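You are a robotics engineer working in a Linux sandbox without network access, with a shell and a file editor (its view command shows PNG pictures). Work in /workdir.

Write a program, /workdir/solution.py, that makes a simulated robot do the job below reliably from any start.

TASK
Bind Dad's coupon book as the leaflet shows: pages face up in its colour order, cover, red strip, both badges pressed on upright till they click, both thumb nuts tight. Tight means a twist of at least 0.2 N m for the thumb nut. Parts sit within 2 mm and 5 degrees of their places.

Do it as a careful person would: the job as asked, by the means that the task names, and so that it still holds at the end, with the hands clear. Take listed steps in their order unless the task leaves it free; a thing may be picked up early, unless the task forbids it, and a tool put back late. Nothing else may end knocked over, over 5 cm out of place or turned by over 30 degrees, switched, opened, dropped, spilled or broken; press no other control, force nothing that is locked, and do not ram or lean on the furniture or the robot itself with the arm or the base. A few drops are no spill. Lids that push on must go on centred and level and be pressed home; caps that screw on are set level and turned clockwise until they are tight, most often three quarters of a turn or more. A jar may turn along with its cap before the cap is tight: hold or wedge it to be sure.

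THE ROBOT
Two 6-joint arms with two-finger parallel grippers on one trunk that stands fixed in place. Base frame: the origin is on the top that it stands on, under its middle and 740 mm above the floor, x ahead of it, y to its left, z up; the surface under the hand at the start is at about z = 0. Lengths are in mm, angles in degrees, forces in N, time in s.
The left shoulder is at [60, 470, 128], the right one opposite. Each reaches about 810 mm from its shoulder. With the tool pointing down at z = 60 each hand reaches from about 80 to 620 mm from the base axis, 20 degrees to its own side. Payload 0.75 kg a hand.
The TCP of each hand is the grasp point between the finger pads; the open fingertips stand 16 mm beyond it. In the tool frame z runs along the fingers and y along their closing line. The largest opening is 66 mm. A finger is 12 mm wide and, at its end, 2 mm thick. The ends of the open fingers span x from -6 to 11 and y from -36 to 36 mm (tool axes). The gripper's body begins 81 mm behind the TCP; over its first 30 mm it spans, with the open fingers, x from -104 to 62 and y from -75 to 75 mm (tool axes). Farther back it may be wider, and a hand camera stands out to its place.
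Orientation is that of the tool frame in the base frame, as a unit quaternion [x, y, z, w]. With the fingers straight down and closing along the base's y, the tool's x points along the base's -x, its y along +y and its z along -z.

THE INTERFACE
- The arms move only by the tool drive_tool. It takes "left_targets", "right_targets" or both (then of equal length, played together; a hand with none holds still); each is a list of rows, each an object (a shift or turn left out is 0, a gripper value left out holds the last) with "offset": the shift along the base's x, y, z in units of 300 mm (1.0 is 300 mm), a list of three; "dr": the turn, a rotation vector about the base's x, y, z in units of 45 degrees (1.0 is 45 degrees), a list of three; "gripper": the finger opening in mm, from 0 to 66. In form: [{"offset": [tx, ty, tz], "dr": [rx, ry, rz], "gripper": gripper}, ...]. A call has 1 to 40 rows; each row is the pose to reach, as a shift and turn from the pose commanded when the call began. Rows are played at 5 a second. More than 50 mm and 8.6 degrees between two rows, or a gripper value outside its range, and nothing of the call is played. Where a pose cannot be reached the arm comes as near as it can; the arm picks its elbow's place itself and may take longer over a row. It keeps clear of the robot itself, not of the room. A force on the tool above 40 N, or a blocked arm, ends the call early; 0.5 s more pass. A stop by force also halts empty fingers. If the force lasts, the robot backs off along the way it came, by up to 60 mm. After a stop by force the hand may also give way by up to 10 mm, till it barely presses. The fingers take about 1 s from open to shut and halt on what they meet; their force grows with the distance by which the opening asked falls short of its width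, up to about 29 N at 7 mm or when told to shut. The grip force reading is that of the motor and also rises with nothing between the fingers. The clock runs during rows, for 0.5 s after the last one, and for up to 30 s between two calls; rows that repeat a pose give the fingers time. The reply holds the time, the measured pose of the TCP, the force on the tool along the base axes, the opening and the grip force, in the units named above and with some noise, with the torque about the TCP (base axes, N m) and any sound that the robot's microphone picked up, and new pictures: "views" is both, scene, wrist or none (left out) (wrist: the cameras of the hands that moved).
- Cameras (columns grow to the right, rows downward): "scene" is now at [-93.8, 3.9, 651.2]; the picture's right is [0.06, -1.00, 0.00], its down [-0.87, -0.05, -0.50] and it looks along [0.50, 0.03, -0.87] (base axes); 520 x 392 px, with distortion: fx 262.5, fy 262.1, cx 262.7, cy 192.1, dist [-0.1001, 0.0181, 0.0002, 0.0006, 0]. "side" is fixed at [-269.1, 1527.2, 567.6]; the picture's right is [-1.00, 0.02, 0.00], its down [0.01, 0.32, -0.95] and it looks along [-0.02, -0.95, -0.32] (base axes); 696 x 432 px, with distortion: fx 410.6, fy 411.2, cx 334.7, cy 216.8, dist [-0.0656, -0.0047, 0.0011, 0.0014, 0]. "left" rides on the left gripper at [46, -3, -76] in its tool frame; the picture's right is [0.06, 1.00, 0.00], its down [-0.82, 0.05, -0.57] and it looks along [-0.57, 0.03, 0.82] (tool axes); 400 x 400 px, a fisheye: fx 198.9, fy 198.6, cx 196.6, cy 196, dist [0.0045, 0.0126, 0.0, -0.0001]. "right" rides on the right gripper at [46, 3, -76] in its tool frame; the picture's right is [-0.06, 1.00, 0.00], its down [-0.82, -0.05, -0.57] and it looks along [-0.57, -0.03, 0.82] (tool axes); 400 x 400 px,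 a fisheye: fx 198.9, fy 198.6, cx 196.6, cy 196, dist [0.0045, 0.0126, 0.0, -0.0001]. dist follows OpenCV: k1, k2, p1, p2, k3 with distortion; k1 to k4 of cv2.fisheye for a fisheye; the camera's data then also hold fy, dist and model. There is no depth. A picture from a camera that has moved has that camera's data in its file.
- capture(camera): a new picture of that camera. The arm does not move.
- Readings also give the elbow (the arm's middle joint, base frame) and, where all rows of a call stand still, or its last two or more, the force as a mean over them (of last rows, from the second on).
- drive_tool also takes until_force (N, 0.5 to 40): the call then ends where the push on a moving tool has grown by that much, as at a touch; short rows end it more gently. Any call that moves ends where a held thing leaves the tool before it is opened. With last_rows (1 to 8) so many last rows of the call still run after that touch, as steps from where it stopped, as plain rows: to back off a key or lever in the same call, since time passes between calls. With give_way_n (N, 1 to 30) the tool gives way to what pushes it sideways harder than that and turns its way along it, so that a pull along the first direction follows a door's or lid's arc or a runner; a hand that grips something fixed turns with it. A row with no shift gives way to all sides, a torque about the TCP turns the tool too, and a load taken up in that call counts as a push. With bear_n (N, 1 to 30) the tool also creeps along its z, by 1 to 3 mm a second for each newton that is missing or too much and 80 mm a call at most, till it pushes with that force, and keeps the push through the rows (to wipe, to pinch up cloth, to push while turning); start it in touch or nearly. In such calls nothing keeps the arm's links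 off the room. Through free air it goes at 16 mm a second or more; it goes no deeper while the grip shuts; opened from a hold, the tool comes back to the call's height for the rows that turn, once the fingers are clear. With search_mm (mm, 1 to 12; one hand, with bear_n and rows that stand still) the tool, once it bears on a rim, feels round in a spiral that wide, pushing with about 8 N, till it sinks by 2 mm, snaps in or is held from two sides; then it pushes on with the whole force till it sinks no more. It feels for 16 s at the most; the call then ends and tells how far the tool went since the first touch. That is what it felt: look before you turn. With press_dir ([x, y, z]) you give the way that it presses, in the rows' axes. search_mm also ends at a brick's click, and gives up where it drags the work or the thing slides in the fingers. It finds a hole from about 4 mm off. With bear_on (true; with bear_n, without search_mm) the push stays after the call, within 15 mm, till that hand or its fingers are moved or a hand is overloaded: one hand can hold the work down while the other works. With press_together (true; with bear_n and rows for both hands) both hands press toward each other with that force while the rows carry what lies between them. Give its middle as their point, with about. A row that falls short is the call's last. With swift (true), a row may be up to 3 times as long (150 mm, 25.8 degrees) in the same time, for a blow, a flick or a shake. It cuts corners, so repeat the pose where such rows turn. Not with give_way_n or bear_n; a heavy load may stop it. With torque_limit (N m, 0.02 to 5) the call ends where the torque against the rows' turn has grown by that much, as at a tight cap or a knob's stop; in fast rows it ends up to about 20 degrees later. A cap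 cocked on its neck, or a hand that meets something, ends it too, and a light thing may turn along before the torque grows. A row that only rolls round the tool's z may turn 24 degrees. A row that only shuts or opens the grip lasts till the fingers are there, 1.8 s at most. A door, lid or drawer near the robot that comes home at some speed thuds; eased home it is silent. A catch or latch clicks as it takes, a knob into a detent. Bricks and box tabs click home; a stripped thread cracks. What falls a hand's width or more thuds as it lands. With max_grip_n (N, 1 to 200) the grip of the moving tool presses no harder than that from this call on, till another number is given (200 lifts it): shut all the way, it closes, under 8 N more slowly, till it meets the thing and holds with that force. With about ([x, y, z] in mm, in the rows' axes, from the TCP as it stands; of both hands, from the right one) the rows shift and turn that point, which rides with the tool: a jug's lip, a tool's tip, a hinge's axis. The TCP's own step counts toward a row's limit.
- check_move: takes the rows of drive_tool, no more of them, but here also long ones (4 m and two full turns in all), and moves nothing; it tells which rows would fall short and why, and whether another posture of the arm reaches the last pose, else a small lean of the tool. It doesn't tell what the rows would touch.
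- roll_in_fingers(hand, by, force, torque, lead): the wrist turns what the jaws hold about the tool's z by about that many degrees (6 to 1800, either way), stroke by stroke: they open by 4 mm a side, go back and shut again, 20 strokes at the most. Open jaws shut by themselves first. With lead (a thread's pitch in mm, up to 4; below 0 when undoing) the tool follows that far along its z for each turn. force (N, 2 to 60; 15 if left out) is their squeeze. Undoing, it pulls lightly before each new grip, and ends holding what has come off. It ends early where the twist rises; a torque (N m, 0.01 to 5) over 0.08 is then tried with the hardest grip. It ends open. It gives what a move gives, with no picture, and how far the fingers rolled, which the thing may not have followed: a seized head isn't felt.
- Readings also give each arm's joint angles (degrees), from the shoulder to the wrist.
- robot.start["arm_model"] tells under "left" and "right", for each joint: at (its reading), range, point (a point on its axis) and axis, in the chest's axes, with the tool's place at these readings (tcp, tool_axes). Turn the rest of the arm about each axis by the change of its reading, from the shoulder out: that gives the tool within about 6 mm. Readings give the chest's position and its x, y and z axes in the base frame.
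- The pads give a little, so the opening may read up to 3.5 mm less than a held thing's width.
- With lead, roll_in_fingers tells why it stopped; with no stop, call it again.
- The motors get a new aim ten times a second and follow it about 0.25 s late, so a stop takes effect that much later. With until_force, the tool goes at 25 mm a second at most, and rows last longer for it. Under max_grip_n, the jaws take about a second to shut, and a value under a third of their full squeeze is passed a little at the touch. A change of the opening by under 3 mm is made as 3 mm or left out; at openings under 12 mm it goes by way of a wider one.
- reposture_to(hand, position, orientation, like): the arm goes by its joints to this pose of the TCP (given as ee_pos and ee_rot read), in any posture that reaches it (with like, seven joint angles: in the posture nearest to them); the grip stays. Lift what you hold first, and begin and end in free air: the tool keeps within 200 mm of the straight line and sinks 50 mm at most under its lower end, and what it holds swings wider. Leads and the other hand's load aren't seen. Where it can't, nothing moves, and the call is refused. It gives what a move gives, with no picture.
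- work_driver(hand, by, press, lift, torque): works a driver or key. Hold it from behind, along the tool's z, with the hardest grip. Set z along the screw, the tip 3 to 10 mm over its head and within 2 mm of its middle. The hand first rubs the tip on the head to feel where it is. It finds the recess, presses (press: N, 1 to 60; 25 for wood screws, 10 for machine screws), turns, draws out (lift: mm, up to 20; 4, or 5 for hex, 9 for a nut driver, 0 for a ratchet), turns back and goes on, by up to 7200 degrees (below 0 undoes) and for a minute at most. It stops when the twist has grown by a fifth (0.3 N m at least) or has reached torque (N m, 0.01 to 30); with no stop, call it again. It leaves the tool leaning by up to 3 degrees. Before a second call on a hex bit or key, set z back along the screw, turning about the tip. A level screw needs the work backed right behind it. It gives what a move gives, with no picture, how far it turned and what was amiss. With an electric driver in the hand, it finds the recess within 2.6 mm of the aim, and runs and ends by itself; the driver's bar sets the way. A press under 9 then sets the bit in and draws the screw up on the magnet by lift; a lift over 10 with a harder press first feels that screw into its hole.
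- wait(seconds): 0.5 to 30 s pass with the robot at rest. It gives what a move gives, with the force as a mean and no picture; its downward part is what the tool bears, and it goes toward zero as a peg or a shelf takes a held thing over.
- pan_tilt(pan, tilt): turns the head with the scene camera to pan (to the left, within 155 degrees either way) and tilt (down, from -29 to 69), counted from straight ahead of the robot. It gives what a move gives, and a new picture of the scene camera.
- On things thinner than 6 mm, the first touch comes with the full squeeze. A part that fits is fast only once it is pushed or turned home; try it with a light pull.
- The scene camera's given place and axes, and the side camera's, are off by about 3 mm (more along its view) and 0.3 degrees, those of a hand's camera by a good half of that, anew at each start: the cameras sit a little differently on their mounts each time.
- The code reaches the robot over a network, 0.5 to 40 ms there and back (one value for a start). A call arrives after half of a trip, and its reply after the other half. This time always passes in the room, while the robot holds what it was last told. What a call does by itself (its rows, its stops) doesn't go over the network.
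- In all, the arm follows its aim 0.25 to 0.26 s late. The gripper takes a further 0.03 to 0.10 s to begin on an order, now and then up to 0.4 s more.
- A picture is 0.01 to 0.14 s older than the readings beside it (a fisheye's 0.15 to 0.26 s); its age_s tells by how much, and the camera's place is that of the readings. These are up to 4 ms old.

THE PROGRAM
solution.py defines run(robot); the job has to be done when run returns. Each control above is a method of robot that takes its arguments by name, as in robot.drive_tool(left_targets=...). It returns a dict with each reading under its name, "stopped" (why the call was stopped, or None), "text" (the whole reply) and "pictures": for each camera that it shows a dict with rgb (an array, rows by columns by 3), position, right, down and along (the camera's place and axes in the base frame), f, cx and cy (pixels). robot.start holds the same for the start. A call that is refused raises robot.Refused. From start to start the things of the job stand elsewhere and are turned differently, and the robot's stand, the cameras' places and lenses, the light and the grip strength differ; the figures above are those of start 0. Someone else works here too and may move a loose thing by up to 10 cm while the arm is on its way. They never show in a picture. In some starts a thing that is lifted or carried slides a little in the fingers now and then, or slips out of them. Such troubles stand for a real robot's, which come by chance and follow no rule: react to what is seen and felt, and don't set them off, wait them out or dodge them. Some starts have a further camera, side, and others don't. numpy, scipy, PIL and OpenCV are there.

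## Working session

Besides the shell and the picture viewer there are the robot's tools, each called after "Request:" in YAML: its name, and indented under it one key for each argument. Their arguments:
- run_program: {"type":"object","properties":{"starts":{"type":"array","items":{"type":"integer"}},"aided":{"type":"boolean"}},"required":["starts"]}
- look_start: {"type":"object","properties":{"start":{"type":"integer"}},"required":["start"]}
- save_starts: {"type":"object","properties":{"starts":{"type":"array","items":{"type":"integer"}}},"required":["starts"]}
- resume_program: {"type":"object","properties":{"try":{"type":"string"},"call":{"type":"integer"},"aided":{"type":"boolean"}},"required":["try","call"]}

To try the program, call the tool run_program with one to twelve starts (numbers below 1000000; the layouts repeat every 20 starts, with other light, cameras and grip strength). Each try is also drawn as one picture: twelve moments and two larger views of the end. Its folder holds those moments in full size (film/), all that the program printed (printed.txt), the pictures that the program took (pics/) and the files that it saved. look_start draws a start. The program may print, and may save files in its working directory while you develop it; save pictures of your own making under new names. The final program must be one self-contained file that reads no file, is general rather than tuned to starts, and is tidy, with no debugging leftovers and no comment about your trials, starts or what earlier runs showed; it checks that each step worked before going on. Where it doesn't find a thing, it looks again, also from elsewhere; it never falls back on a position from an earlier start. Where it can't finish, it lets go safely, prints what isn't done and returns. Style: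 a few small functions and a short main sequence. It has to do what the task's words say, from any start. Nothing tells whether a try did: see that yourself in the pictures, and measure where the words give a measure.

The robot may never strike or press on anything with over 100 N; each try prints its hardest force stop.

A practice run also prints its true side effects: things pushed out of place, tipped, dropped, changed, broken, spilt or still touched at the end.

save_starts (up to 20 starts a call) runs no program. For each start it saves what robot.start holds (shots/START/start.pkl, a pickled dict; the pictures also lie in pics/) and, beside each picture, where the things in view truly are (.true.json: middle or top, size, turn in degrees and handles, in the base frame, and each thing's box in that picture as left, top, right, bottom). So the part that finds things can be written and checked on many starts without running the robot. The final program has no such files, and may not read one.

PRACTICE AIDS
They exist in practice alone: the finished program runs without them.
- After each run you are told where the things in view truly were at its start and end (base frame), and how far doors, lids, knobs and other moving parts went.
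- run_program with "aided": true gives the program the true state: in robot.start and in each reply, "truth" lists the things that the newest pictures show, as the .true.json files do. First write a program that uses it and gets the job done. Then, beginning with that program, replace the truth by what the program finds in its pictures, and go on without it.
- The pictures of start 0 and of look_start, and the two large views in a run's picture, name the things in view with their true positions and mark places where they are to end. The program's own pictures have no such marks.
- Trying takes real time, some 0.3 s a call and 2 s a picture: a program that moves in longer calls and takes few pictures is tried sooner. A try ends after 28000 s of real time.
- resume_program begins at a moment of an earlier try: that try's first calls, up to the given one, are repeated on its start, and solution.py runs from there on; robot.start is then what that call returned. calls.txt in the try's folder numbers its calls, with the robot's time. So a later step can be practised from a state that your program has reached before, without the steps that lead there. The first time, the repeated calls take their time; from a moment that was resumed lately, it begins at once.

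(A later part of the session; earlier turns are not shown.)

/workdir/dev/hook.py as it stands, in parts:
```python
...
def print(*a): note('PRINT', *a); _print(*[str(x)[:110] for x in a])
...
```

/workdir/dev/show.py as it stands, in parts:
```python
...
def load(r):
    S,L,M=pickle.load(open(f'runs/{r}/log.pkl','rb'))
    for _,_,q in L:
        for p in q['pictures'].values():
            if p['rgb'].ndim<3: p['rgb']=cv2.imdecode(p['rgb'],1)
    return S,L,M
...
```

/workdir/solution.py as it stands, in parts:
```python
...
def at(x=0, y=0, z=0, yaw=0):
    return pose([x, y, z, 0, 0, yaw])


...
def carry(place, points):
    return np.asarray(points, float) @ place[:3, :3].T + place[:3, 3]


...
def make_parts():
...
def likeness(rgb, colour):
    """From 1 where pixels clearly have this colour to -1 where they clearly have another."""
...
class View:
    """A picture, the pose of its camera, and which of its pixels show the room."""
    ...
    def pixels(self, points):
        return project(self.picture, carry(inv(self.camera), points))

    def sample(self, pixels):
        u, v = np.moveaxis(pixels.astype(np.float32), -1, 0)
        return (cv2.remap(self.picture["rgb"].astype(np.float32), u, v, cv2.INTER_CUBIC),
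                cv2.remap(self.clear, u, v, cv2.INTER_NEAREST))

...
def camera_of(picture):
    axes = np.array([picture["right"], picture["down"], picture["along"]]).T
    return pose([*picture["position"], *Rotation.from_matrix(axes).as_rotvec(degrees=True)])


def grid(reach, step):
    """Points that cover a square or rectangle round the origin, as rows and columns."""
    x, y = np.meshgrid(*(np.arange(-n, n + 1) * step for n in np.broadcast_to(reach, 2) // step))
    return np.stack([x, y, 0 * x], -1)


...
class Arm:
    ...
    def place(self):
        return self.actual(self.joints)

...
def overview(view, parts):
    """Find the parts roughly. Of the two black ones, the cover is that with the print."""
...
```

Request:
run_program:
  starts: [80,82,85,87,88,89,91,92,93,95,97,98]

```text
start 80: the program ran to its end; ended at 1313 s after 598 calls; force stops 0; side effects: none; picture: runs/032_start80/film.png
truly, at the start (base frame, mm): book back board middle [318.0, 81.0, 23.0], turned -31.0 degrees; coupon page middle [339.0, 404.0, 20.0], turned -88.0 degrees; coupon page middle [380.0, 267.0, 20.0], turned 2.0 degrees; coupon page middle [445.0, -281.0, 20.0], turned -90.0 degrees; coupon page middle [249.0, 401.0, 20.0], turned -88.0 degrees; coupon page middle [265.0, -281.0, 20.0], turned -90.0 degrees; coupon page middle [429.0, 408.0, 20.0], turned -88.0 degrees; book front board middle [355.0, -275.0, 22.0], turned -90.0 degrees; spine strip middle [355.0, -168.0, 21.0], turned 0.0 degrees; star badge middle [244.0, 261.0, 11.0], turned -88.0 degrees; thumb nut middle [169.0, -262.0, 7.0], turned 20.0 degrees; heart badge middle [455.0, -117.0, 11.0], turned -90.0 degrees; thumb nut middle [350.0, -117.0, 13.0], turned -90.0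 degrees; page tray middle [341.0, 360.0, 9.0], turned -88.0 degrees; cover tray middle [355.0, -230.0, 9.0], turned -90.0 degrees; red t-shirt middle [629.0, 460.0, 35.0], its own corners (two of the hem, then the upper outer ends) [[548.0, 465.0, 2.0], [624.0, 483.0, 1.0], [645.0, 362.0, 1.0], [568.0, 533.0, 3.0]], the middle of its top edge [720.0, 407.0, 2.0], 17% lying open
truly, at the end (base frame, mm): book back board middle [223.0, -15.0, 23.0], turned -180.0 degrees; coupon page middle [224.0, -15.0, 10.0], turned -180.0 degrees; coupon page middle [224.0, -16.0, 13.0], turned -180.0 degrees; coupon page middle [223.0, -15.0, 16.0], turned -179.0 degrees; coupon page middle [224.0, -16.0, 19.0], turned -180.0 degrees; coupon page middle [224.0, -16.0, 22.0], turned -180.0 degrees; coupon page middle [429.0, 408.0, 20.0], turned -88.0 degrees; book front board middle [355.0, -275.0, 22.0], turned -90.0 degrees; spine strip middle [355.0, -168.0, 21.0], turned 0.0 degrees; star badge middle [244.0, 261.0, 11.0], turned -88.0 degrees; thumb nut middle [169.0, -262.0, 7.0], turned 20.0 degrees; heart badge middle [455.0, -117.0, 11.0], turned -90.0 degrees; thumb nut middle [350.0, -117.0, 13.0], turned -90.0 degrees; page tray middle [341.0, 360.0, 9.0], turned -88.0 degrees; cover tray middle [355.0, -230.0, 9.0], turned -90.0 degrees; red t-shirt middle [629.0, 460.0, 35.0], its own corners (two of the hem, then the upper outer ends) [[548.0, 465.0, 2.0], [624.0, 483.0, 1.0], [645.0, 362.0, 1.0], [568.0, 533.0, 3.0]], the middle of its top edge [720.0, 407.0, 2.0], 17% lying open
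truly, parts that move: blue gift mailer left front ear turns from 90 (shut) to 0 (open) degrees: -0 at the start, -0 to -0 on the way, -0 at the end
white page: the white page is not to be seen
white page: the white page is not to be seen
white page: the white page is not to be seen
white page: the white page is not to be seen
white page: the white page is not to be seen
white page: the white page is not to be seen
Not done: white page, cover, strip, star badge, heart badge, first thumb nut, second thumb nut (the white page does not get into its place).

start 82: the program ran to its end; ended at 2007 s after 1075 calls; force stops 0; side effects: none; picture: runs/032_start82/film.png
truly, at the start (base frame, mm): book back board middle [274.0, -1.0, 23.0], turned 42.0 degrees; coupon page middle [355.0, 364.0, 20.0], turned -90.0 degrees; coupon page middle [391.0, 225.0, 20.0], turned 0.0 degrees; coupon page middle [437.0, -329.0, 20.0], turned -89.0 degrees; coupon page middle [265.0, 364.0, 20.0], turned -90.0 degrees; coupon page middle [257.0, -331.0, 20.0], turned -89.0 degrees; coupon page middle [445.0, 364.0, 20.0], turned -90.0 degrees; book front board middle [347.0, -324.0, 22.0], turned -89.0 degrees; spine strip middle [346.0, -217.0, 21.0], turned 1.0 degrees; star badge middle [255.0, 225.0, 11.0], turned -90.0 degrees; thumb nut middle [166.0, -279.0, 7.0], turned -105.0 degrees; heart badge middle [445.0, -165.0, 11.0], turned -89.0 degrees; thumb nut middle [340.0, -166.0, 13.0], turned -89.0 degrees; cover tray middle [347.0, -279.0, 9.0], turned -89.0 degrees; page tray middle [355.0, 320.0, 9.0], turned -90.0 degrees; coupon book leaflet middle [622.0, 1.0, 133.0], turned -91.0 degrees
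truly, at the end (base frame, mm): book back board middle [233.0, -7.0, 23.0], turned 173.0 degrees; coupon page middle [234.0, -7.0, 9.0], turned 173.0 degrees; coupon page middle [234.0, -7.0, 12.0], turned 173.0 degrees; coupon page middle [234.0, -8.0, 15.0], turned 173.0 degrees; coupon page middle [234.0, -7.0, 18.0], turned 173.0 degrees; coupon page middle [234.0, -7.0, 21.0], turned 173.0 degrees; coupon page middle [234.0, -7.0, 24.0], turned 174.0 degrees; book front board middle [240.0, -8.0, 30.0], turned 174.0 degrees; spine strip middle [237.0, -27.0, 31.0], turned -6.0 degrees; star badge middle [295.0, -2.0, 34.0], turned 174.0 degrees; thumb nut middle [281.0, -33.0, 41.0], turned -151.0 degrees; heart badge middle [187.0, 10.0, 34.0], turned 174.0 degrees; thumb nut middle [192.0, -22.0, 41.0], turned -138.0 degrees; page tray middle [355.0, 320.0, 9.0], turned -90.0 degrees; cover tray middle [347.0, -279.0, 9.0], turned -89.0 degrees; red t-shirt middle [629.0, 410.0, 35.0], its own corners (two of the hem, then the upper outer ends) [[548.0, 415.0, 2.0], [624.0, 433.0, 1.0], [645.0, 312.0, 1.0], [568.0, 483.0, 3.0]], the middle of its top edge [721.0, 357.0, 2.0], 17% lying open
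first thumb nut: tight at 0.58 N m
second thumb nut: tight at 0.36 N m
The book is bound.

start 85: the program ran to its end; ended at 2120 s after 1125 calls; force stops 0; side effects: none; picture: runs/032_start85/film.png
truly, at the start (base frame, mm): book back board middle [269.0, -111.0, 23.0], turned 163.0 degrees; coupon page middle [350.0, 271.0, 20.0], turned -87.0 degrees; coupon page middle [392.0, 134.0, 20.0], turned 3.0 degrees; coupon page middle [448.0, -431.0, 20.0], turned -90.0 degrees; coupon page middle [260.0, 268.0, 20.0], turned -87.0 degrees; coupon page middle [268.0, -432.0, 20.0], turned -90.0 degrees; coupon page middle [440.0, 275.0, 20.0], turned -87.0 degrees; book front board middle [358.0, -425.0, 22.0], turned -90.0 degrees; spine strip middle [357.0, -318.0, 21.0], turned 0.0 degrees; star badge middle [256.0, 128.0, 11.0], turned -87.0 degrees; thumb nut middle [242.0, -272.0, 13.0], turned -115.0 degrees; heart badge middle [457.0, -267.0, 11.0], turned -90.0 degrees; thumb nut middle [352.0, -268.0, 13.0], turned -90.0 degrees; cover tray middle [358.0, -380.0, 9.0], turned -90.0 degrees; page tray middle [352.0, 228.0, 9.0], turned -87.0 degrees; napkin middle [642.0, -423.0, 22.0], its own corners [[614.0, -323.0, 1.0], [655.0, -447.0, 1.0], [661.0, -528.0, 1.0], [585.0, -359.0, 1.0]], 24% lying open
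truly, at the end (base frame, mm): book back board middle [226.0, -25.0, 23.0], turned 176.0 degrees; coupon page middle [226.0, -24.0, 9.0], turned 176.0 degrees; coupon page middle [226.0, -25.0, 12.0], turned 176.0 degrees; coupon page middle [226.0, -25.0, 15.0], turned 176.0 degrees; coupon page middle [227.0, -25.0, 18.0], turned 176.0 degrees; coupon page middle [227.0, -25.0, 21.0], turned 176.0 degrees; coupon page middle [227.0, -26.0, 24.0], turned 176.0 degrees; book front board middle [233.0, -26.0, 30.0], turned 176.0 degrees; spine strip middle [231.0, -45.0, 31.0], turned -3.0 degrees; star badge middle [287.0, -18.0, 33.0], turned 177.0 degrees; thumb nut middle [186.0, -42.0, 41.0], turned -156.0 degrees; heart badge middle [180.0, -11.0, 34.0], turned 178.0 degrees; thumb nut middle [276.0, -48.0, 41.0], turned 87.0 degrees; cover tray middle [357.0, -379.0, 9.0], turned -90.0 degrees; page tray middle [352.0, 228.0, 9.0], turned -87.0 degrees; napkin middle [642.0, -423.0, 22.0], its own corners [[614.0, -323.0, 1.0], [655.0, -447.0, 1.0], [661.0, -528.0, 1.0], [585.0, -359.0, 1.0]], 24% lying open
truly, parts that move: blue gift mailer right front ear turns from 90 (shut) to 0 (open) degrees: -0 at the start, -0 to -0 on the way, -0 at the end; blue gift mailer front wall turns from 90 (shut) to 0 (open) degrees: 0 at the start, 0 to 0 on the way, 0 at the end; blue gift mailer right inner wall turns from 90 (shut) to 0 (open) degrees: 0 at the start, 0 to 0 on the way, 0 at the end
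first thumb nut: tight at 0.44 N m
second thumb nut: tight at 0.34 N m
The book is bound.

start 87: the program ran to its end; ended at 2034 s after 1082 calls; force stops 0; side effects: none; picture: runs/032_start87/film.png
truly, at the start (base frame, mm): book back board middle [305.0, -111.0, 23.0], turned 139.0 degrees; coupon page middle [341.0, 257.0, 20.0], turned -100.0 degrees; coupon page middle [352.0, 114.0, 20.0], turned -10.0 degrees; coupon page middle [440.0, -435.0, 20.0], turned -91.0 degrees; coupon page middle [253.0, 273.0, 20.0], turned -100.0 degrees; coupon page middle [260.0, -432.0, 20.0], turned -91.0 degrees; coupon page middle [430.0, 241.0, 20.0], turned -100.0 degrees; book front board middle [350.0, -428.0, 22.0], turned -91.0 degrees; spine strip middle [351.0, -321.0, 21.0], turned -1.0 degrees; star badge middle [218.0, 138.0, 11.0], turned -100.0 degrees; thumb nut middle [292.0, -281.0, 13.0], turned -173.0 degrees; heart badge middle [452.0, -271.0, 11.0], turned -91.0 degrees; thumb nut middle [347.0, -269.0, 13.0], turned -91.0 degrees; page tray middle [333.0, 214.0, 9.0], turned -100.0 degrees; coupon book leaflet middle [619.0, -105.0, 133.0], turned -89.0 degrees; cover tray middle [351.0, -383.0, 9.0], turned -91.0 degrees
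truly, at the end (base frame, mm): book back board middle [237.0, -40.0, 23.0], turned 174.0 degrees; coupon page middle [237.0, -39.0, 9.0], turned 173.0 degrees; coupon page middle [237.0, -39.0, 12.0], turned 174.0 degrees; coupon page middle [237.0, -40.0, 15.0], turned 174.0 degrees; coupon page middle [237.0, -40.0, 18.0], turned 174.0 degrees; coupon page middle [237.0, -40.0, 21.0], turned 174.0 degrees; coupon page middle [237.0, -40.0, 24.0], turned 174.0 degrees; book front board middle [243.0, -41.0, 30.0], turned 174.0 degrees; spine strip middle [240.0, -60.0, 31.0], turned -6.0 degrees; star badge middle [298.0, -35.0, 33.0], turned 174.0 degrees; thumb nut middle [196.0, -55.0, 41.0], turned 130.0 degrees; heart badge middle [191.0, -23.0, 33.0], turned 174.0 degrees; thumb nut middle [285.0, -65.0, 41.0], turned -140.0 degrees; cover tray middle [351.0, -383.0, 9.0], turned -91.0 degrees; page tray middle [333.0, 214.0, 9.0], turned -100.0 degrees; napkin middle [642.0, -424.0, 22.0], its own corners [[614.0, -323.0, 1.0], [655.0, -447.0, 1.0], [661.0, -528.0, 1.0], [585.0, -359.0, 1.0]], 24% lying open
truly, parts that move: blue gift mailer right front ear turns from 90 (shut) to 0 (open) degrees: -0 at the start, -0 to -0 on the way, -0 at the end; blue gift mailer left front ear turns from 90 (shut) to 0 (open) degrees: -0 at the start, -0 to -0 on the way, -0 at the end; blue gift mailer front wall turns from 90 (shut) to 0 (open) degrees: 0 at the start, 0 to 0 on the way, 0 at the end
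first thumb nut: tight at 0.36 N m
second thumb nut: tight at 0.51 N m
The book is bound.

start 88: the program ran to its end; ended at 2162 s after 1144 calls; force stops 0; side effects: none; picture: runs/032_start88/film.png
truly, at the start (base frame, mm): book back board middle [377.0, 4.0, 23.0], turned -47.0 degrees; coupon page middle [335.0, 357.0, 20.0], turned -97.0 degrees; coupon page middle [354.0, 215.0, 20.0], turned -7.0 degrees; coupon page middle [445.0, -331.0, 20.0], turned -90.0 degrees; coupon page middle [245.0, 368.0, 20.0], turned -97.0 degrees; coupon page middle [265.0, -331.0, 20.0], turned -90.0 degrees; coupon page middle [424.0, 347.0, 20.0], turned -97.0 degrees; book front board middle [355.0, -325.0, 22.0], turned -90.0 degrees; spine strip middle [355.0, -218.0, 21.0], turned 0.0 degrees; star badge middle [219.0, 231.0, 11.0], turned -97.0 degrees; thumb nut middle [296.0, -165.0, 13.0], turned 30.0 degrees; heart badge middle [455.0, -167.0, 11.0], turned -90.0 degrees; thumb nut middle [350.0, -167.0, 13.0], turned -90.0 degrees; page tray middle [330.0, 313.0, 9.0], turned -97.0 degrees; cover tray middle [355.0, -280.0, 9.0], turned -90.0 degrees; coupon book leaflet middle [615.0, 20.0, 133.0], turned -90.0 degrees
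truly, at the end (base frame, mm): book back board middle [226.0, -12.0, 23.0], turned 176.0 degrees; coupon page middle [225.0, -11.0, 9.0], turned 176.0 degrees; coupon page middle [225.0, -12.0, 12.0], turned 176.0 degrees; coupon page middle [226.0, -12.0, 15.0], turned 177.0 degrees; coupon page middle [226.0, -11.0, 18.0], turned 177.0 degrees; coupon page middle [225.0, -12.0, 21.0], turned 177.0 degrees; coupon page middle [225.0, -12.0, 24.0], turned 177.0 degrees; book front board middle [231.0, -12.0, 30.0], turned 177.0 degrees; spine strip middle [230.0, -32.0, 31.0], turned -3.0 degrees; star badge middle [285.0, -3.0, 34.0], turned 175.0 degrees; thumb nut middle [185.0, -29.0, 41.0], turned -6.0 degrees; heart badge middle [178.0, 2.0, 34.0], turned 179.0 degrees; thumb nut middle [275.0, -35.0, 41.0], turned -51.0 degrees; page tray middle [330.0, 313.0, 9.0], turned -97.0 degrees; cover tray middle [355.0, -280.0, 9.0], turned -90.0 degrees; red t-shirt middle [629.0, 410.0, 35.0], its own corners (two of the hem, then the upper outer ends) [[548.0, 415.0, 2.0], [624.0, 433.0, 1.0], [645.0, 312.0, 1.0], [568.0, 483.0, 3.0]], the middle of its top edge [721.0, 357.0, 2.0], 17% lying open
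first thumb nut: the first thumb nut has shifted in the fingers
first thumb nut: tight at 0.43 N m
second thumb nut: tight at 0.45 N m
The book is bound.

start 89: the program ran to its end; ended at 1014 s after 462 calls; force stops 0; side effects: none; picture: runs/032_start89/film.png
truly, at the start (base frame, mm): book back board middle [321.0, 70.0, 23.0], turned -154.0 degrees; coupon page middle [355.0, 364.0, 20.0], turned -90.0 degrees; coupon page middle [391.0, 225.0, 20.0], turned 0.0 degrees; coupon page middle [445.0, -331.0, 20.0], turned -90.0 degrees; coupon page middle [265.0, 364.0, 20.0], turned -90.0 degrees; coupon page middle [265.0, -331.0, 20.0], turned -90.0 degrees; coupon page middle [445.0, 364.0, 20.0], turned -90.0 degrees; book front board middle [355.0, -325.0, 22.0], turned -90.0 degrees; spine strip middle [355.0, -218.0, 21.0], turned 0.0 degrees; star badge middle [255.0, 225.0, 11.0], turned -90.0 degrees; thumb nut middle [179.0, -251.0, 7.0], turned 107.0 degrees; heart badge middle [455.0, -167.0, 11.0], turned -90.0 degrees; thumb nut middle [350.0, -167.0, 13.0], turned -90.0 degrees; page tray middle [355.0, 320.0, 9.0], turned -90.0 degrees; cover tray middle [355.0, -280.0, 9.0], turned -90.0 degrees; coupon book leaflet middle [615.0, 20.0, 133.0], turned -90.0 degrees
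truly, at the end (base frame, mm): book back board middle [230.0, 3.0, 23.0], turned 180.0 degrees; coupon page middle [231.0, 2.0, 9.0], turned -180.0 degrees; coupon page middle [231.0, 2.0, 12.0], turned 180.0 degrees; coupon page middle [230.0, 2.0, 15.0], turned 180.0 degrees; coupon page middle [231.0, 3.0, 18.0], turned 180.0 degrees; coupon page middle [231.0, 3.0, 21.0], turned 179.0 degrees; coupon page middle [231.0, 3.0, 24.0], turned 179.0 degrees; book front board middle [237.0, 3.0, 29.0], turned 179.0 degrees; spine strip middle [237.0, -17.0, 31.0], turned 0.0 degrees; star badge middle [291.0, 14.0, 33.0], turned 180.0 degrees; thumb nut middle [179.0, -251.0, 7.0], turned 107.0 degrees; heart badge middle [471.0, -260.0, 11.0], turned -93.0 degrees; thumb nut middle [350.0, -167.0, 13.0], turned -90.0 degrees; page tray middle [355.0, 320.0, 9.0], turned -90.0 degrees; cover tray middle [355.0, -280.0, 9.0], turned -90.0 degrees; red t-shirt middle [629.0, 410.0, 35.0], its own corners (two of the hem, then the upper outer ends) [[548.0, 415.0, 2.0], [624.0, 433.0, 1.0], [645.0, 312.0, 1.0], [568.0, 483.0, 3.0]], the middle of its top edge [721.0, 357.0, 2.0], 17% lying open
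heart badge: [ 552. -152.   77.] is out of the right arm's reach
heart badge: [ 551. -151.   77.] is out of the right arm's reach
heart badge: [ 549. -151.   75.] is out of the right arm's reach
heart badge: [ 551. -152.   78.] is out of the right arm's reach
heart badge: [ 549. -151.   79.] is out of the right arm's reach
heart badge: the heart badge has moved
Not done: heart badge, first thumb nut, second thumb nut (the heart badge does not get into its place).

start 91: the program ran to its end; ended at 2224 s after 1177 calls; force stops 0; side effects: none; picture: runs/032_start91/film.png
truly, at the start (base frame, mm): book back board middle [297.0, -17.0, 23.0], turned -172.0 degrees; coupon page middle [340.0, 357.0, 20.0], turned -87.0 degrees; coupon page middle [384.0, 220.0, 20.0], turned 3.0 degrees; coupon page middle [445.0, -331.0, 20.0], turned -90.0 degrees; coupon page middle [250.0, 352.0, 20.0], turned -87.0 degrees; coupon page middle [265.0, -331.0, 20.0], turned -90.0 degrees; coupon page middle [430.0, 362.0, 20.0], turned -87.0 degrees; book front board middle [355.0, -325.0, 22.0], turned -90.0 degrees; spine strip middle [355.0, -218.0, 21.0], turned 0.0 degrees; star badge middle [248.0, 213.0, 11.0], turned -87.0 degrees; thumb nut middle [292.0, -167.0, 13.0], turned 168.0 degrees; heart badge middle [455.0, -167.0, 11.0], turned -90.0 degrees; thumb nut middle [350.0, -167.0, 13.0], turned -90.0 degrees; page tray middle [343.0, 313.0, 9.0], turned -87.0 degrees; cover tray middle [355.0, -280.0, 9.0], turned -90.0 degrees; coupon book leaflet middle [621.0, 4.0, 133.0], turned -89.0 degrees
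truly, at the end (base frame, mm): book back board middle [240.0, -13.0, 23.0], turned 175.0 degrees; coupon page middle [240.0, -13.0, 9.0], turned 174.0 degrees; coupon page middle [240.0, -13.0, 12.0], turned 175.0 degrees; coupon page middle [240.0, -14.0, 15.0], turned 175.0 degrees; coupon page middle [240.0, -14.0, 18.0], turned 175.0 degrees; coupon page middle [240.0, -14.0, 21.0], turned 175.0 degrees; coupon page middle [240.0, -14.0, 24.0], turned 175.0 degrees; book front board middle [247.0, -15.0, 30.0], turned 175.0 degrees; spine strip middle [245.0, -33.0, 31.0], turned -5.0 degrees; star badge middle [302.0, -8.0, 33.0], turned 174.0 degrees; thumb nut middle [199.0, -30.0, 41.0], turned 13.0 degrees; heart badge middle [194.0, 2.0, 33.0], turned 175.0 degrees; thumb nut middle [289.0, -38.0, 41.0], turned -145.0 degrees; page tray middle [343.0, 313.0, 9.0], turned -87.0 degrees; cover tray middle [355.0, -280.0, 9.0], turned -90.0 degrees; red t-shirt middle [629.0, 410.0, 35.0], its own corners (two of the hem, then the upper outer ends) [[548.0, 415.0, 2.0], [624.0, 433.0, 1.0], [645.0, 312.0, 1.0], [568.0, 483.0, 3.0]], the middle of its top edge [721.0, 357.0, 2.0], 17% lying open
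blue page: the right hand does not come to rest where it should
first thumb nut: tight at 0.43 N m
second thumb nut: tight at 0.42 N m
The book is bound.

start 92: the program ran to its end; ended at 872 s after 389 calls; force stops 0; side effects: none; picture: runs/032_start92/film.png
truly, at the start (base frame, mm): book back board middle [282.0, 6.0, 23.0], turned 163.0 degrees; coupon page middle [340.0, 351.0, 20.0], turned -91.0 degrees; coupon page middle [375.0, 212.0, 20.0], turned -1.0 degrees; coupon page middle [445.0, -331.0, 20.0], turned -90.0 degrees; coupon page middle [250.0, 352.0, 20.0], turned -91.0 degrees; coupon page middle [265.0, -331.0, 20.0], turned -90.0 degrees; coupon page middle [430.0, 350.0, 20.0], turned -91.0 degrees; book front board middle [355.0, -325.0, 22.0], turned -90.0 degrees; spine strip middle [355.0, -218.0, 21.0], turned 0.0 degrees; star badge middle [239.0, 213.0, 11.0], turned -91.0 degrees; thumb nut middle [294.0, -164.0, 13.0], turned 28.0 degrees; heart badge middle [455.0, -167.0, 11.0], turned -90.0 degrees; thumb nut middle [350.0, -167.0, 13.0], turned -90.0 degrees; page tray middle [340.0, 307.0, 9.0], turned -91.0 degrees; coupon book leaflet middle [618.0, 28.0, 133.0], turned -90.0 degrees; cover tray middle [355.0, -280.0, 9.0], turned -90.0 degrees
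truly, at the end (base frame, mm): book back board middle [231.0, -1.0, 23.0], turned 178.0 degrees; coupon page middle [232.0, -1.0, 9.0], turned 178.0 degrees; coupon page middle [231.0, -1.0, 12.0], turned 178.0 degrees; coupon page middle [232.0, -1.0, 15.0], turned 178.0 degrees; coupon page middle [232.0, 0.0, 18.0], turned 178.0 degrees; coupon page middle [232.0, -1.0, 21.0], turned 178.0 degrees; coupon page middle [233.0, -35.0, 23.0], turned 87.0 degrees; book front board middle [355.0, -325.0, 22.0], turned -90.0 degrees; spine strip middle [355.0, -218.0, 21.0], turned 0.0 degrees; star badge middle [239.0, 213.0, 11.0], turned -91.0 degrees; thumb nut middle [294.0, -164.0, 13.0], turned 28.0 degrees; heart badge middle [455.0, -167.0, 11.0], turned -90.0 degrees; thumb nut middle [350.0, -167.0, 13.0], turned -90.0 degrees; page tray middle [340.0, 307.0, 9.0], turned -91.0 degrees; cover tray middle [355.0, -280.0, 9.0], turned -90.0 degrees; red t-shirt middle [629.0, 410.0, 35.0], its own corners (two of the hem, then the upper outer ends) [[548.0, 415.0, 2.0], [624.0, 433.0, 1.0], [645.0, 312.0, 1.0], [568.0, 483.0, 3.0]], the middle of its top edge [721.0, 357.0, 2.0], 17% lying open
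blue page: the right hand does not come to rest where it should
white page: stopped in row 26 (left hand): the held thing left the tool
white page: stopped in row 10 (left hand): the held thing left the tool
white page: [236. -43.  70.] is out of the left arm's reach
white page: [236. -44.  70.] is out of the left arm's reach
white page: [236. -44.  70.] is out of the left arm's reach
white page: [236. -44.  70.] is out of the left arm's reach
Not done: white page, cover, strip, star badge, heart badge, first thumb nut, second thumb nut (the white page does not get into its place).

start 93: the program ran to its end; ended at 1389 s after 663 calls; force stops 1, the hardest at 40 N; side effects: none; picture: runs/032_start93/film.png
truly, at the start (base frame, mm): book back board middle [322.0, -12.0, 23.0], turned -81.0 degrees; coupon page middle [341.0, 343.0, 20.0], turned -92.0 degrees; coupon page middle [372.0, 203.0, 20.0], turned -2.0 degrees; coupon page middle [437.0, -327.0, 20.0], turned -91.0 degrees; coupon page middle [251.0, 346.0, 20.0], turned -92.0 degrees; coupon page middle [257.0, -325.0, 20.0], turned -91.0 degrees; coupon page middle [431.0, 340.0, 20.0], turned -92.0 degrees; book front board middle [347.0, -320.0, 22.0], turned -91.0 degrees; spine strip middle [348.0, -213.0, 21.0], turned -1.0 degrees; star badge middle [236.0, 207.0, 11.0], turned -92.0 degrees; thumb nut middle [259.0, -161.0, 13.0], turned -91.0 degrees; heart badge middle [449.0, -163.0, 11.0], turned -91.0 degrees; thumb nut middle [344.0, -162.0, 13.0], turned -91.0 degrees; cover tray middle [347.0, -275.0, 9.0], turned -91.0 degrees; page tray middle [339.0, 299.0, 9.0], turned -92.0 degrees; coupon book leaflet middle [618.0, 34.0, 133.0], turned -90.0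 degrees
truly, at the end (base frame, mm): 
first thumb nut: stopped in row 5 (right hand): the held thing left the tool
first thumb nut: stopped in row 1 (right hand): the force on the tool passed its limit at 40 N (the readings are from after the stop)
first thumb nut: the first thumb nut has shifted in the fingers
first thumb nut: the first thumb nut has shifted in the fingers
first thumb nut: the first thumb nut has shifted in the fingers
first thumb nut: [279.  98.  70.] is out of the right arm's reach
Not done: first thumb nut, second thumb nut (the first thumb nut does not get into its place).

start 95: the program ran to its end; ended at 2016 s after 1073 calls; force stops 0; side effects: none; picture: runs/032_start95/film.png
truly, at the start (base frame, mm): book back board middle [289.0, -46.0, 23.0], turned -78.0 degrees; coupon page middle [345.0, 269.0, 20.0], turned -88.0 degrees; coupon page middle [385.0, 131.0, 20.0], turned 2.0 degrees; coupon page middle [445.0, -431.0, 20.0], turned -90.0 degrees; coupon page middle [255.0, 267.0, 20.0], turned -88.0 degrees; coupon page middle [265.0, -431.0, 20.0], turned -90.0 degrees; coupon page middle [435.0, 272.0, 20.0], turned -88.0 degrees; book front board middle [355.0, -425.0, 22.0], turned -90.0 degrees; spine strip middle [355.0, -318.0, 21.0], turned 0.0 degrees; star badge middle [249.0, 128.0, 11.0], turned -88.0 degrees; thumb nut middle [165.0, -350.0, 7.0], turned -157.0 degrees; heart badge middle [455.0, -267.0, 11.0], turned -90.0 degrees; thumb nut middle [350.0, -267.0, 13.0], turned -90.0 degrees; page tray middle [347.0, 225.0, 9.0], turned -88.0 degrees; cover tray middle [355.0, -380.0, 9.0], turned -90.0 degrees; coupon book leaflet middle [615.0, -80.0, 133.0], turned -90.0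 degrees
truly, at the end (base frame, mm): book back board middle [245.0, -27.0, 23.0], turned 175.0 degrees; coupon page middle [245.0, -27.0, 9.0], turned 175.0 degrees; coupon page middle [245.0, -26.0, 12.0], turned 175.0 degrees; coupon page middle [244.0, -27.0, 15.0], turned 175.0 degrees; coupon page middle [245.0, -27.0, 18.0], turned 175.0 degrees; coupon page middle [246.0, -26.0, 21.0], turned 175.0 degrees; coupon page middle [246.0, -27.0, 24.0], turned 175.0 degrees; book front board middle [252.0, -28.0, 30.0], turned 175.0 degrees; spine strip middle [250.0, -47.0, 31.0], turned -5.0 degrees; star badge middle [307.0, -20.0, 33.0], turned 175.0 degrees; thumb nut middle [294.0, -51.0, 41.0], turned 152.0 degrees; heart badge middle [199.0, -11.0, 34.0], turned 176.0 degrees; thumb nut middle [205.0, -43.0, 41.0], turned -140.0 degrees; cover tray middle [355.0, -380.0, 9.0], turned -90.0 degrees; page tray middle [348.0, 222.0, 9.0], turned -88.0 degrees; napkin middle [642.0, -423.0, 22.0], its own corners [[614.0, -323.0, 1.0], [655.0, -447.0, 1.0], [661.0, -528.0, 1.0], [585.0, -359.0, 1.0]], 24% lying open
first thumb nut: tight at 0.42 N m
second thumb nut: tight at 0.41 N m
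The book is bound.

start 97: the program ran to its end; ended at 2061 s after 1111 calls; force stops 0; side effects: none; picture: runs/032_start97/film.png
truly, at the start (base frame, mm): book back board middle [380.0, 48.0, 23.0], turned 25.0 degrees; coupon page middle [338.0, 365.0, 20.0], turned -96.0 degrees; coupon page middle [358.0, 223.0, 20.0], turned -6.0 degrees; coupon page middle [419.0, -330.0, 20.0], turned -93.0 degrees; coupon page middle [249.0, 375.0, 20.0], turned -96.0 degrees; coupon page middle [239.0, -322.0, 20.0], turned -93.0 degrees; coupon page middle [428.0, 355.0, 20.0], turned -96.0 degrees; book front board middle [329.0, -320.0, 22.0], turned -93.0 degrees; spine strip middle [334.0, -213.0, 21.0], turned -3.0 degrees; star badge middle [223.0, 238.0, 11.0], turned -96.0 degrees; thumb nut middle [226.0, -175.0, 13.0], turned -64.0 degrees; heart badge middle [436.0, -167.0, 11.0], turned -93.0 degrees; thumb nut middle [331.0, -162.0, 13.0], turned -93.0 degrees; page tray middle [333.0, 321.0, 9.0], turned -96.0 degrees; cover tray middle [331.0, -275.0, 9.0], turned -93.0 degrees; coupon book leaflet middle [619.0, 3.0, 133.0], turned -86.0 degrees
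truly, at the end (base frame, mm): book back board middle [232.0, -9.0, 23.0], turned 171.0 degrees; coupon page middle [232.0, -9.0, 9.0], turned 171.0 degrees; coupon page middle [231.0, -9.0, 12.0], turned 171.0 degrees; coupon page middle [231.0, -9.0, 15.0], turned 171.0 degrees; coupon page middle [232.0, -9.0, 18.0], turned 171.0 degrees; coupon page middle [232.0, -9.0, 21.0], turned 171.0 degrees; coupon page middle [232.0, -10.0, 24.0], turned 171.0 degrees; book front board middle [238.0, -11.0, 30.0], turned 171.0 degrees; spine strip middle [234.0, -30.0, 31.0], turned -8.0 degrees; star badge middle [293.0, -7.0, 33.0], turned 171.0 degrees; thumb nut middle [279.0, -37.0, 41.0], turned 79.0 degrees; heart badge middle [186.0, 10.0, 33.0], turned 171.0 degrees; thumb nut middle [190.0, -23.0, 41.0], turned -153.0 degrees; page tray middle [333.0, 321.0, 9.0], turned -96.0 degrees; cover tray middle [331.0, -275.0, 9.0], turned -93.0 degrees; red t-shirt middle [629.0, 410.0, 35.0], its own corners (two of the hem, then the upper outer ends) [[548.0, 415.0, 2.0], [624.0, 433.0, 1.0], [645.0, 312.0, 1.0], [568.0, 483.0, 3.0]], the middle of its top edge [721.0, 357.0, 2.0], 17% lying open
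first thumb nut: tight at 0.48 N m
second thumb nut: tight at 0.47 N m
The book is bound.

start 98: the program ran to its end; ended at 2262 s after 1192 calls; force stops 0; side effects: none; picture: runs/032_start98/film.png
truly, at the start (base frame, mm): book back board middle [389.0, 1.0, 23.0], turned -127.0 degrees; coupon page middle [351.0, 370.0, 20.0], turned -93.0 degrees; coupon page middle [379.0, 229.0, 20.0], turned -3.0 degrees; coupon page middle [445.0, -331.0, 20.0], turned -90.0 degrees; coupon page middle [261.0, 375.0, 20.0], turned -93.0 degrees; coupon page middle [265.0, -331.0, 20.0], turned -90.0 degrees; coupon page middle [441.0, 365.0, 20.0], turned -93.0 degrees; book front board middle [355.0, -325.0, 22.0], turned -90.0 degrees; spine strip middle [355.0, -218.0, 21.0], turned 0.0 degrees; star badge middle [243.0, 236.0, 11.0], turned -93.0 degrees; thumb nut middle [183.0, -186.0, 7.0], turned 38.0 degrees; heart badge middle [455.0, -167.0, 11.0], turned -90.0 degrees; thumb nut middle [350.0, -167.0, 13.0], turned -90.0 degrees; page tray middle [348.0, 326.0, 9.0], turned -93.0 degrees; cover tray middle [355.0, -280.0, 9.0], turned -90.0 degrees; coupon book leaflet middle [619.0, 77.0, 133.0], turned -88.0 degrees
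truly, at the end (base frame, mm): book back board middle [238.0, -1.0, 23.0], turned 171.0 degrees; coupon page middle [239.0, 0.0, 9.0], turned 171.0 degrees; coupon page middle [239.0, -1.0, 12.0], turned 171.0 degrees; coupon page middle [239.0, -1.0, 15.0], turned 171.0 degrees; coupon page middle [239.0, 0.0, 18.0], turned 171.0 degrees; coupon page middle [239.0, -1.0, 21.0], turned 171.0 degrees; coupon page middle [239.0, -1.0, 24.0], turned 171.0 degrees; book front board middle [245.0, -2.0, 30.0], turned 171.0 degrees; spine strip middle [242.0, -21.0, 31.0], turned -9.0 degrees; star badge middle [300.0, 1.0, 33.0], turned 171.0 degrees; thumb nut middle [286.0, -29.0, 41.0], turned 170.0 degrees; heart badge middle [193.0, 18.0, 33.0], turned 172.0 degrees; thumb nut middle [197.0, -14.0, 41.0], turned -154.0 degrees; page tray middle [348.0, 326.0, 9.0], turned -93.0 degrees; cover tray middle [355.0, -280.0, 9.0], turned -90.0 degrees; red t-shirt middle [629.0, 410.0, 35.0], its own corners (two of the hem, then the upper outer ends) [[548.0, 415.0, 2.0], [624.0, 433.0, 1.0], [645.0, 312.0, 1.0], [568.0, 483.0, 3.0]], the middle of its top edge [721.0, 357.0, 2.0], 17% lying open
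truly, parts that move: blue gift mailer left front ear turns from 90 (shut) to 0 (open) degrees: -0 at the start, -0 to -0 on the way, -0 at the end; blue gift mailer front wall turns from 90 (shut) to 0 (open) degrees: 0 at the start, 0 to 0 on the way, 0 at the end
first thumb nut: tight at 0.40 N m
second thumb nut: tight at 0.46 N m
The book is bound.
```

```bash
cd /workdir && cp -r src old/src_032 && cp solution.py old/solution_032.py; for s in 80 89 92 93; do ls runs/032_start$s; ls runs/032_start$s/pics | wc -l; done; head -c 1500 runs/032_start80/calls.txt; ls runs/032_start80/pics | head; cat runs/032_start80/pics/$(ls runs/032_start80/pics | grep json | sed -n 8p)
```

```text
calls.txt
film
film.png
pics
printed.txt
solution.py
502
calls.txt
film
film.png
pics
printed.txt
solution.py
282
calls.txt
film
film.png
pics
printed.txt
solution.py
230
calls.txt
film
film.png
pics
printed.txt
solution.py
384
1 2.6 s drive_tool
2 6.9 s drive_tool
3 8.0 s pan_tilt
4 14.4 s drive_tool
5 15.1 s drive_tool
6 18.3 s drive_tool
7 19.0 s drive_tool
8 22.7 s drive_tool
9 23.4 s drive_tool
10 26.4 s drive_tool
11 27.1 s drive_tool
12 30.6 s drive_tool
13 31.4 s drive_tool
14 35.3 s drive_tool
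15 36.0 s drive_tool
16 39.5 s drive_tool
17 40.3 s drive_tool
18 47.9 s drive_tool
19 48.9 s pan_tilt
20 56.0 s drive_tool
21 56.7 s drive_tool
22 60.0 s drive_tool
23 60.8 s drive_tool
24 64.1 s drive_tool
25 64.8 s drive_tool
26 67.8 s drive_tool
27 68.5 s drive_tool
28 72.0 s drive_tool
29 72.7 s drive_tool
30 76.7 s drive_tool
31 77.4 s drive_tool
32 80.9 s drive_tool
33 81.6 s drive_tool
34 89.4 s drive_tool
35 94.3 s drive_tool
36 95.0 s drive_tool
37 99.0 s drive_tool
38 99.7 s drive_tool
39 101.3 s drive_tool
40 102.4 s drive_tool
41 103.1 s drive_tool
42 104.2 s drive_tool
43 107.0 s drive_tool
44 109.7 s drive_tool
45 111.4 s drive_tool
46 112.9 s drive_tool
47 114.7 s drive_tool
48 120.9 s drive_tool
49 121.6 s drive_tool
50 123.6 s drive_tool
51 125.0 s drive_tool
52 126.5 s drive_tool
53 128.4 s drive_tool
54 132.6 s drive_tool
55 133.3 s drive_tool
56 137.2 s drive_tool
57 138.0 s drive_tool
58 143.4 s drive_tool
59 144.1 s drive_tool
60 147.7 s drive_tool
61 148.4 s drive_tool
62 153.9 s drive_tool
63 154.7 s drive_tool
64 158.6 s drive_tool
65 159.3 s drive_tool
66 164.9 s drive_tool
67 166.0 s drive_tool
68 166.8 s drive_tool
69 167.9 s drive_tool
70 170.6 s drive_tool
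71 173.4 s dri000_left.json
000_left.png
000_right.json
000_right.png
000_scene.json
000_scene.png
000_side.json
000_side.png
004_scene.json
004_scene.png
{"position": [245.7, 14.8, 238.2], "right": [-0.9594, 0.2821, 0.0046], "down": [0.2324, 0.7809, 0.5798], "along": [0.1599, 0.5573, -0.8147], "f": 198.9, "cx": 196.6, "cy": 196.0, "fy": 198.6, "dist": [0.0045, 0.0126, 0.0, -0.0001], "model": "fisheye", "age_s": 0.244}
```

View /workdir/runs/032_start80/film.png

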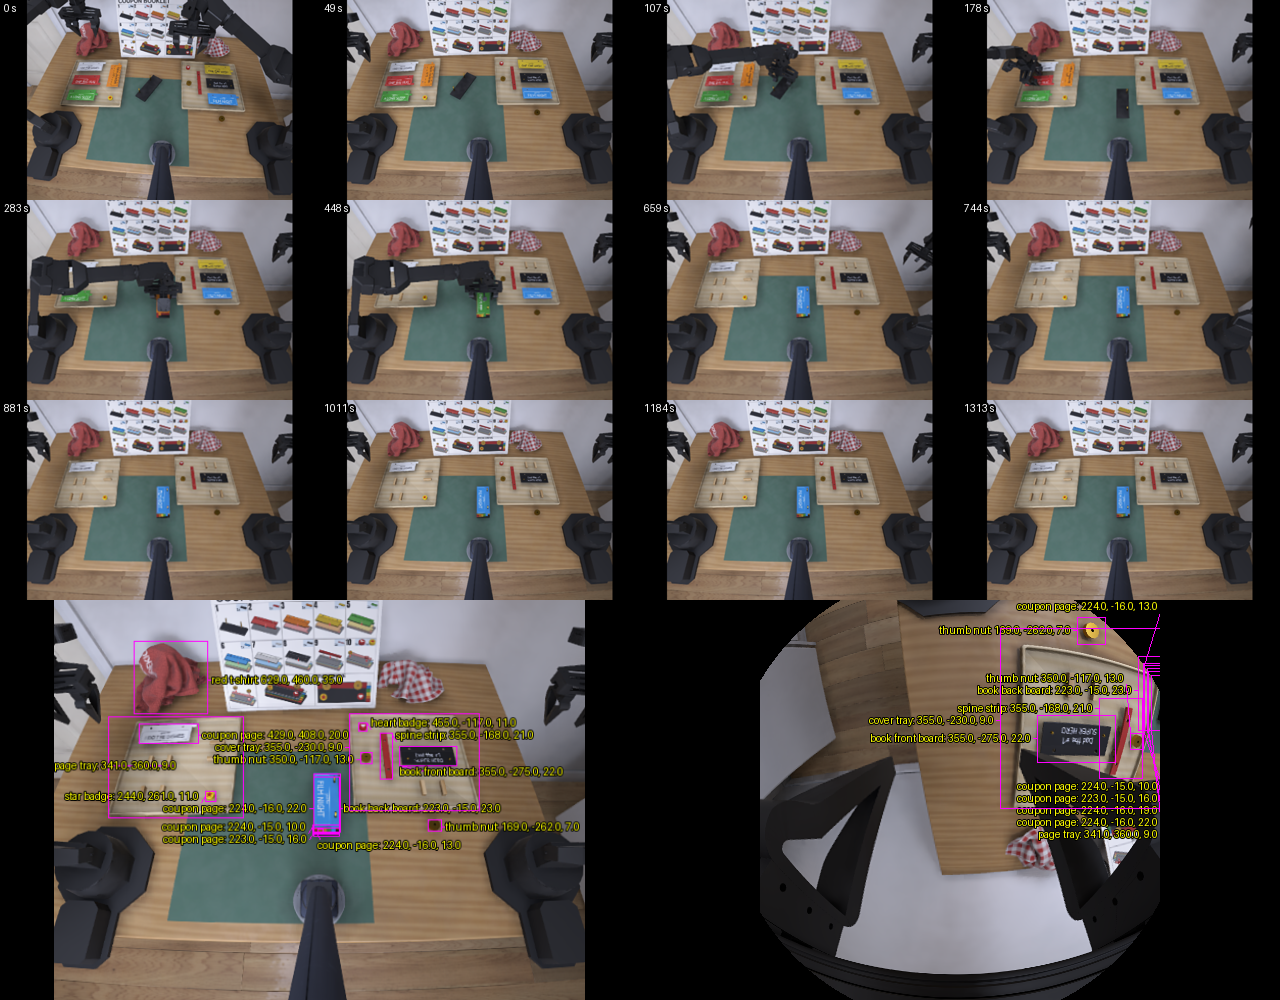

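```bash
cd /workdir && cat > dev/pics.py <<'EOF'
import json, glob, os, numpy as np, cv2
from PIL import Image
def pic(path):
    d = json.load(open(path[:-4] + '.json')); d['rgb'] = np.array(Image.open(path).convert('RGB')); d.setdefault('model', 'pinhole'); return d
def sheet(paths, out, cols=4, size=None):
    ims = []
    for p in paths:
        im = cv2.imread(p)
        im = cv2.resize(im, size or (400, 400))
        cv2.putText(im, os.path.basename(p)[:-4], (3, 14), 0, 0.5, (0, 255, 255), 1); ims.append(im)
    while len(ims) % cols: ims.append(0 * ims[0])
    cv2.imwrite(out, np.vstack([np.hstack(ims[i:i + cols]) for i in range(0, len(ims), cols)]))
EOF
PYTHONPATH=$PYTHONPATH:dev:. python3 - <<'EOF'
from pics import *
import solution as S
np.set_printoptions(precision=2, suppress=True, linewidth=200)
fs = sorted(glob.glob('runs/032_start80/pics/*scene.png')); print([os.path.basename(f) for f in fs])
for f in fs[1:4]:
    p = pic(f); v = S.View(p, S.camera_of(p), np.ones(p['rgb'].shape[:2], np.uint8))
    b, l, ba, n = S.make_parts(); parts = [b, *l, *ba, *n]
    S.overview(v, parts)
    print(f, [(q.name, q.place[:2, 3].round()) for q in parts])
    rgb, _ = v.sample(v.pixels(S.carry(S.at(429, 408, 21, -88), S.grid((60, 24), 4))))
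    log = np.log(rgb + 10); tone = np.stack([log[..., 0] - log[..., 1], log[..., 2] - log[..., 1], log.mean(-1)], -1)
    print(np.median(tone, (0, 1)), S.likeness(rgb, 'white').mean())
EOF
ls dev shots | head -80
```

```text
['000_scene.png', '004_scene.png', '025_scene.png', '300_scene.png', '321_scene.png', '342_scene.png', '363_scene.png', '384_scene.png', '404_scene.png', '424_scene.png', '445_scene.png', '465_scene.png', '485_scene.png', '505_scene.png', '525_scene.png', '545_scene.png', '565_scene.png', '585_scene.png', '605_scene.png', '625_scene.png', '645_scene.png']
runs/032_start80/pics/004_scene.png [('back board', array([320.,  88.])), ('red page', array([342., 420.])), ('orange page', array([378., 274.])), ('yellow page', array([ 448., -264.])), ('green page', array([252., 414.])), ('blue page', array([ 268., -264.])), ('white page', array([ 392., -546.])), ('cover', array([ 358., -264.])), ('strip', array([ 356., -158.])), ('star badge', array([249., 269.])), ('heart badge', array([ 458., -107.])), ('first thumb nut', array([ 169., -250.])), ('second thumb nut', array([ 353., -108.]))]
[-0.04  0.11  5.16] 0.9523902965417222
runs/032_start80/pics/025_scene.png [('back board', array([320.,  88.])), ('red page', array([342., 420.])), ('orange page', array([378., 274.])), ('yellow page', array([ 448., -264.])), ('green page', array([252., 414.])), ('blue page', array([ 268., -264.])), ('white page', array([ 392., -546.])), ('cover', array([ 358., -264.])), ('strip', array([ 356., -158.])), ('star badge', array([249., 269.])), ('heart badge', array([ 458., -107.])), ('first thumb nut', array([ 169., -250.])), ('second thumb nut', array([ 353., -108.]))]
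[-0.04  0.11  5.15] 0.9490685276113695
runs/032_start80/pics/300_scene.png [('back board', array([136., 484.])), ('red page', array([ 358., -158.])), ('orange page', array([ 352., -170.])), ('yellow page', array([ 346., -182.])), ('green page', array([ 364., -146.])), ('blue page', array([236.,  -8.])), ('white page', array([ 392., -546.])), ('cover', array([ 358., -266.])), ('strip', array([226., -38.])), ('star badge', array([248., 269.])), ('heart badge', array([ 458., -107.])), ('first thumb nut', array([ 169., -250.])), ('second thumb nut', array([ 353., -108.]))]
[-0.04  0.11  5.16] 0.9454483875343646
dev:
E.pkl
a1.py
a10.py
a11.py
a2.py
a3.pkl
a3.py
a4.py
a5.py
a6.py
a7.py
a8.py
a9.py
aim.py
arm0.py
b1.py
ba.pkl
build.sh
cal0.pkl
cal1.pkl
cal2.pkl
cal3.pkl
core.py
e1.py
e2.py
e3.py
ed.py
final.sh
hook.py
kin.py
leafstat.py
lifts.py
meas.pkl
mont.py
moved.py
n.sh
nutt.py
off.py
old
p2_old.py
pics.py
replay.py
resume.py
retwist.py
rolls.sh
sheet.py
show.py
slips.py
st.py
state.py
t1.py
t10.py
t11.py
t12.py
t13.py
t14.py
t15.py
t16.py
t17.py
t18.py
t19.py
t2.py
t20.py
t21.py
t22.py
t23.py
t24.py
t25.py
t26.py
t27.py
t28.py
t29.py
t3.py
t30.py
t31.py
t32.py
t33.py
t34.py
t35.py
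```

```bash
cd /workdir && PYTHONPATH=$PYTHONPATH:dev:. python3 - <<'EOF'
from pics import *
fs = sorted(glob.glob('runs/032_start89/pics/*.png'))
sheet(fs[-20:], 'v/a.png', 5, (320, 320))
fs = sorted(glob.glob('runs/032_start92/pics/*.png'))
sheet(fs[-30:-10], 'v/b.png', 5, (320, 320))
fs = sorted(glob.glob('runs/032_start93/pics/*.png'))
print([os.path.basename(f) for f in fs[-64:]])
EOF
```

```text
['530_right.png', '537_right.png', '544_right.png', '546_right.png', '548_right.png', '551_right.png', '553_right.png', '555_right.png', '557_right.png', '559_right.png', '562_right.png', '569_right.png', '575_right.png', '577_right.png', '579_right.png', '581_right.png', '584_right.png', '586_right.png', '588_right.png', '590_right.png', '592_right.png', '594_right.png', '596_right.png', '599_right.png', '609_right.png', '611_right.png', '613_right.png', '616_right.png', '618_right.png', '620_right.png', '623_right.png', '631_right.png', '634_right.png', '636_right.png', '641_right.png', '643_right.png', '645_right.png', '647_right.png', '649_right.png', '652_right.png', '655_right.png', '662_right.png', '665_right.png', '667_right.png', '672_right.png', '674_right.png', '676_right.png', '678_right.png', '680_right.png', '682_right.png', '686_right.png', '693_right.png', '696_right.png', '700_right.png', '702_right.png', '704_right.png', '706_right.png', '708_right.png', '710_right.png', '712_right.png', '714_right.png', '716_right.png', '718_right.png', '720_right.png']
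```

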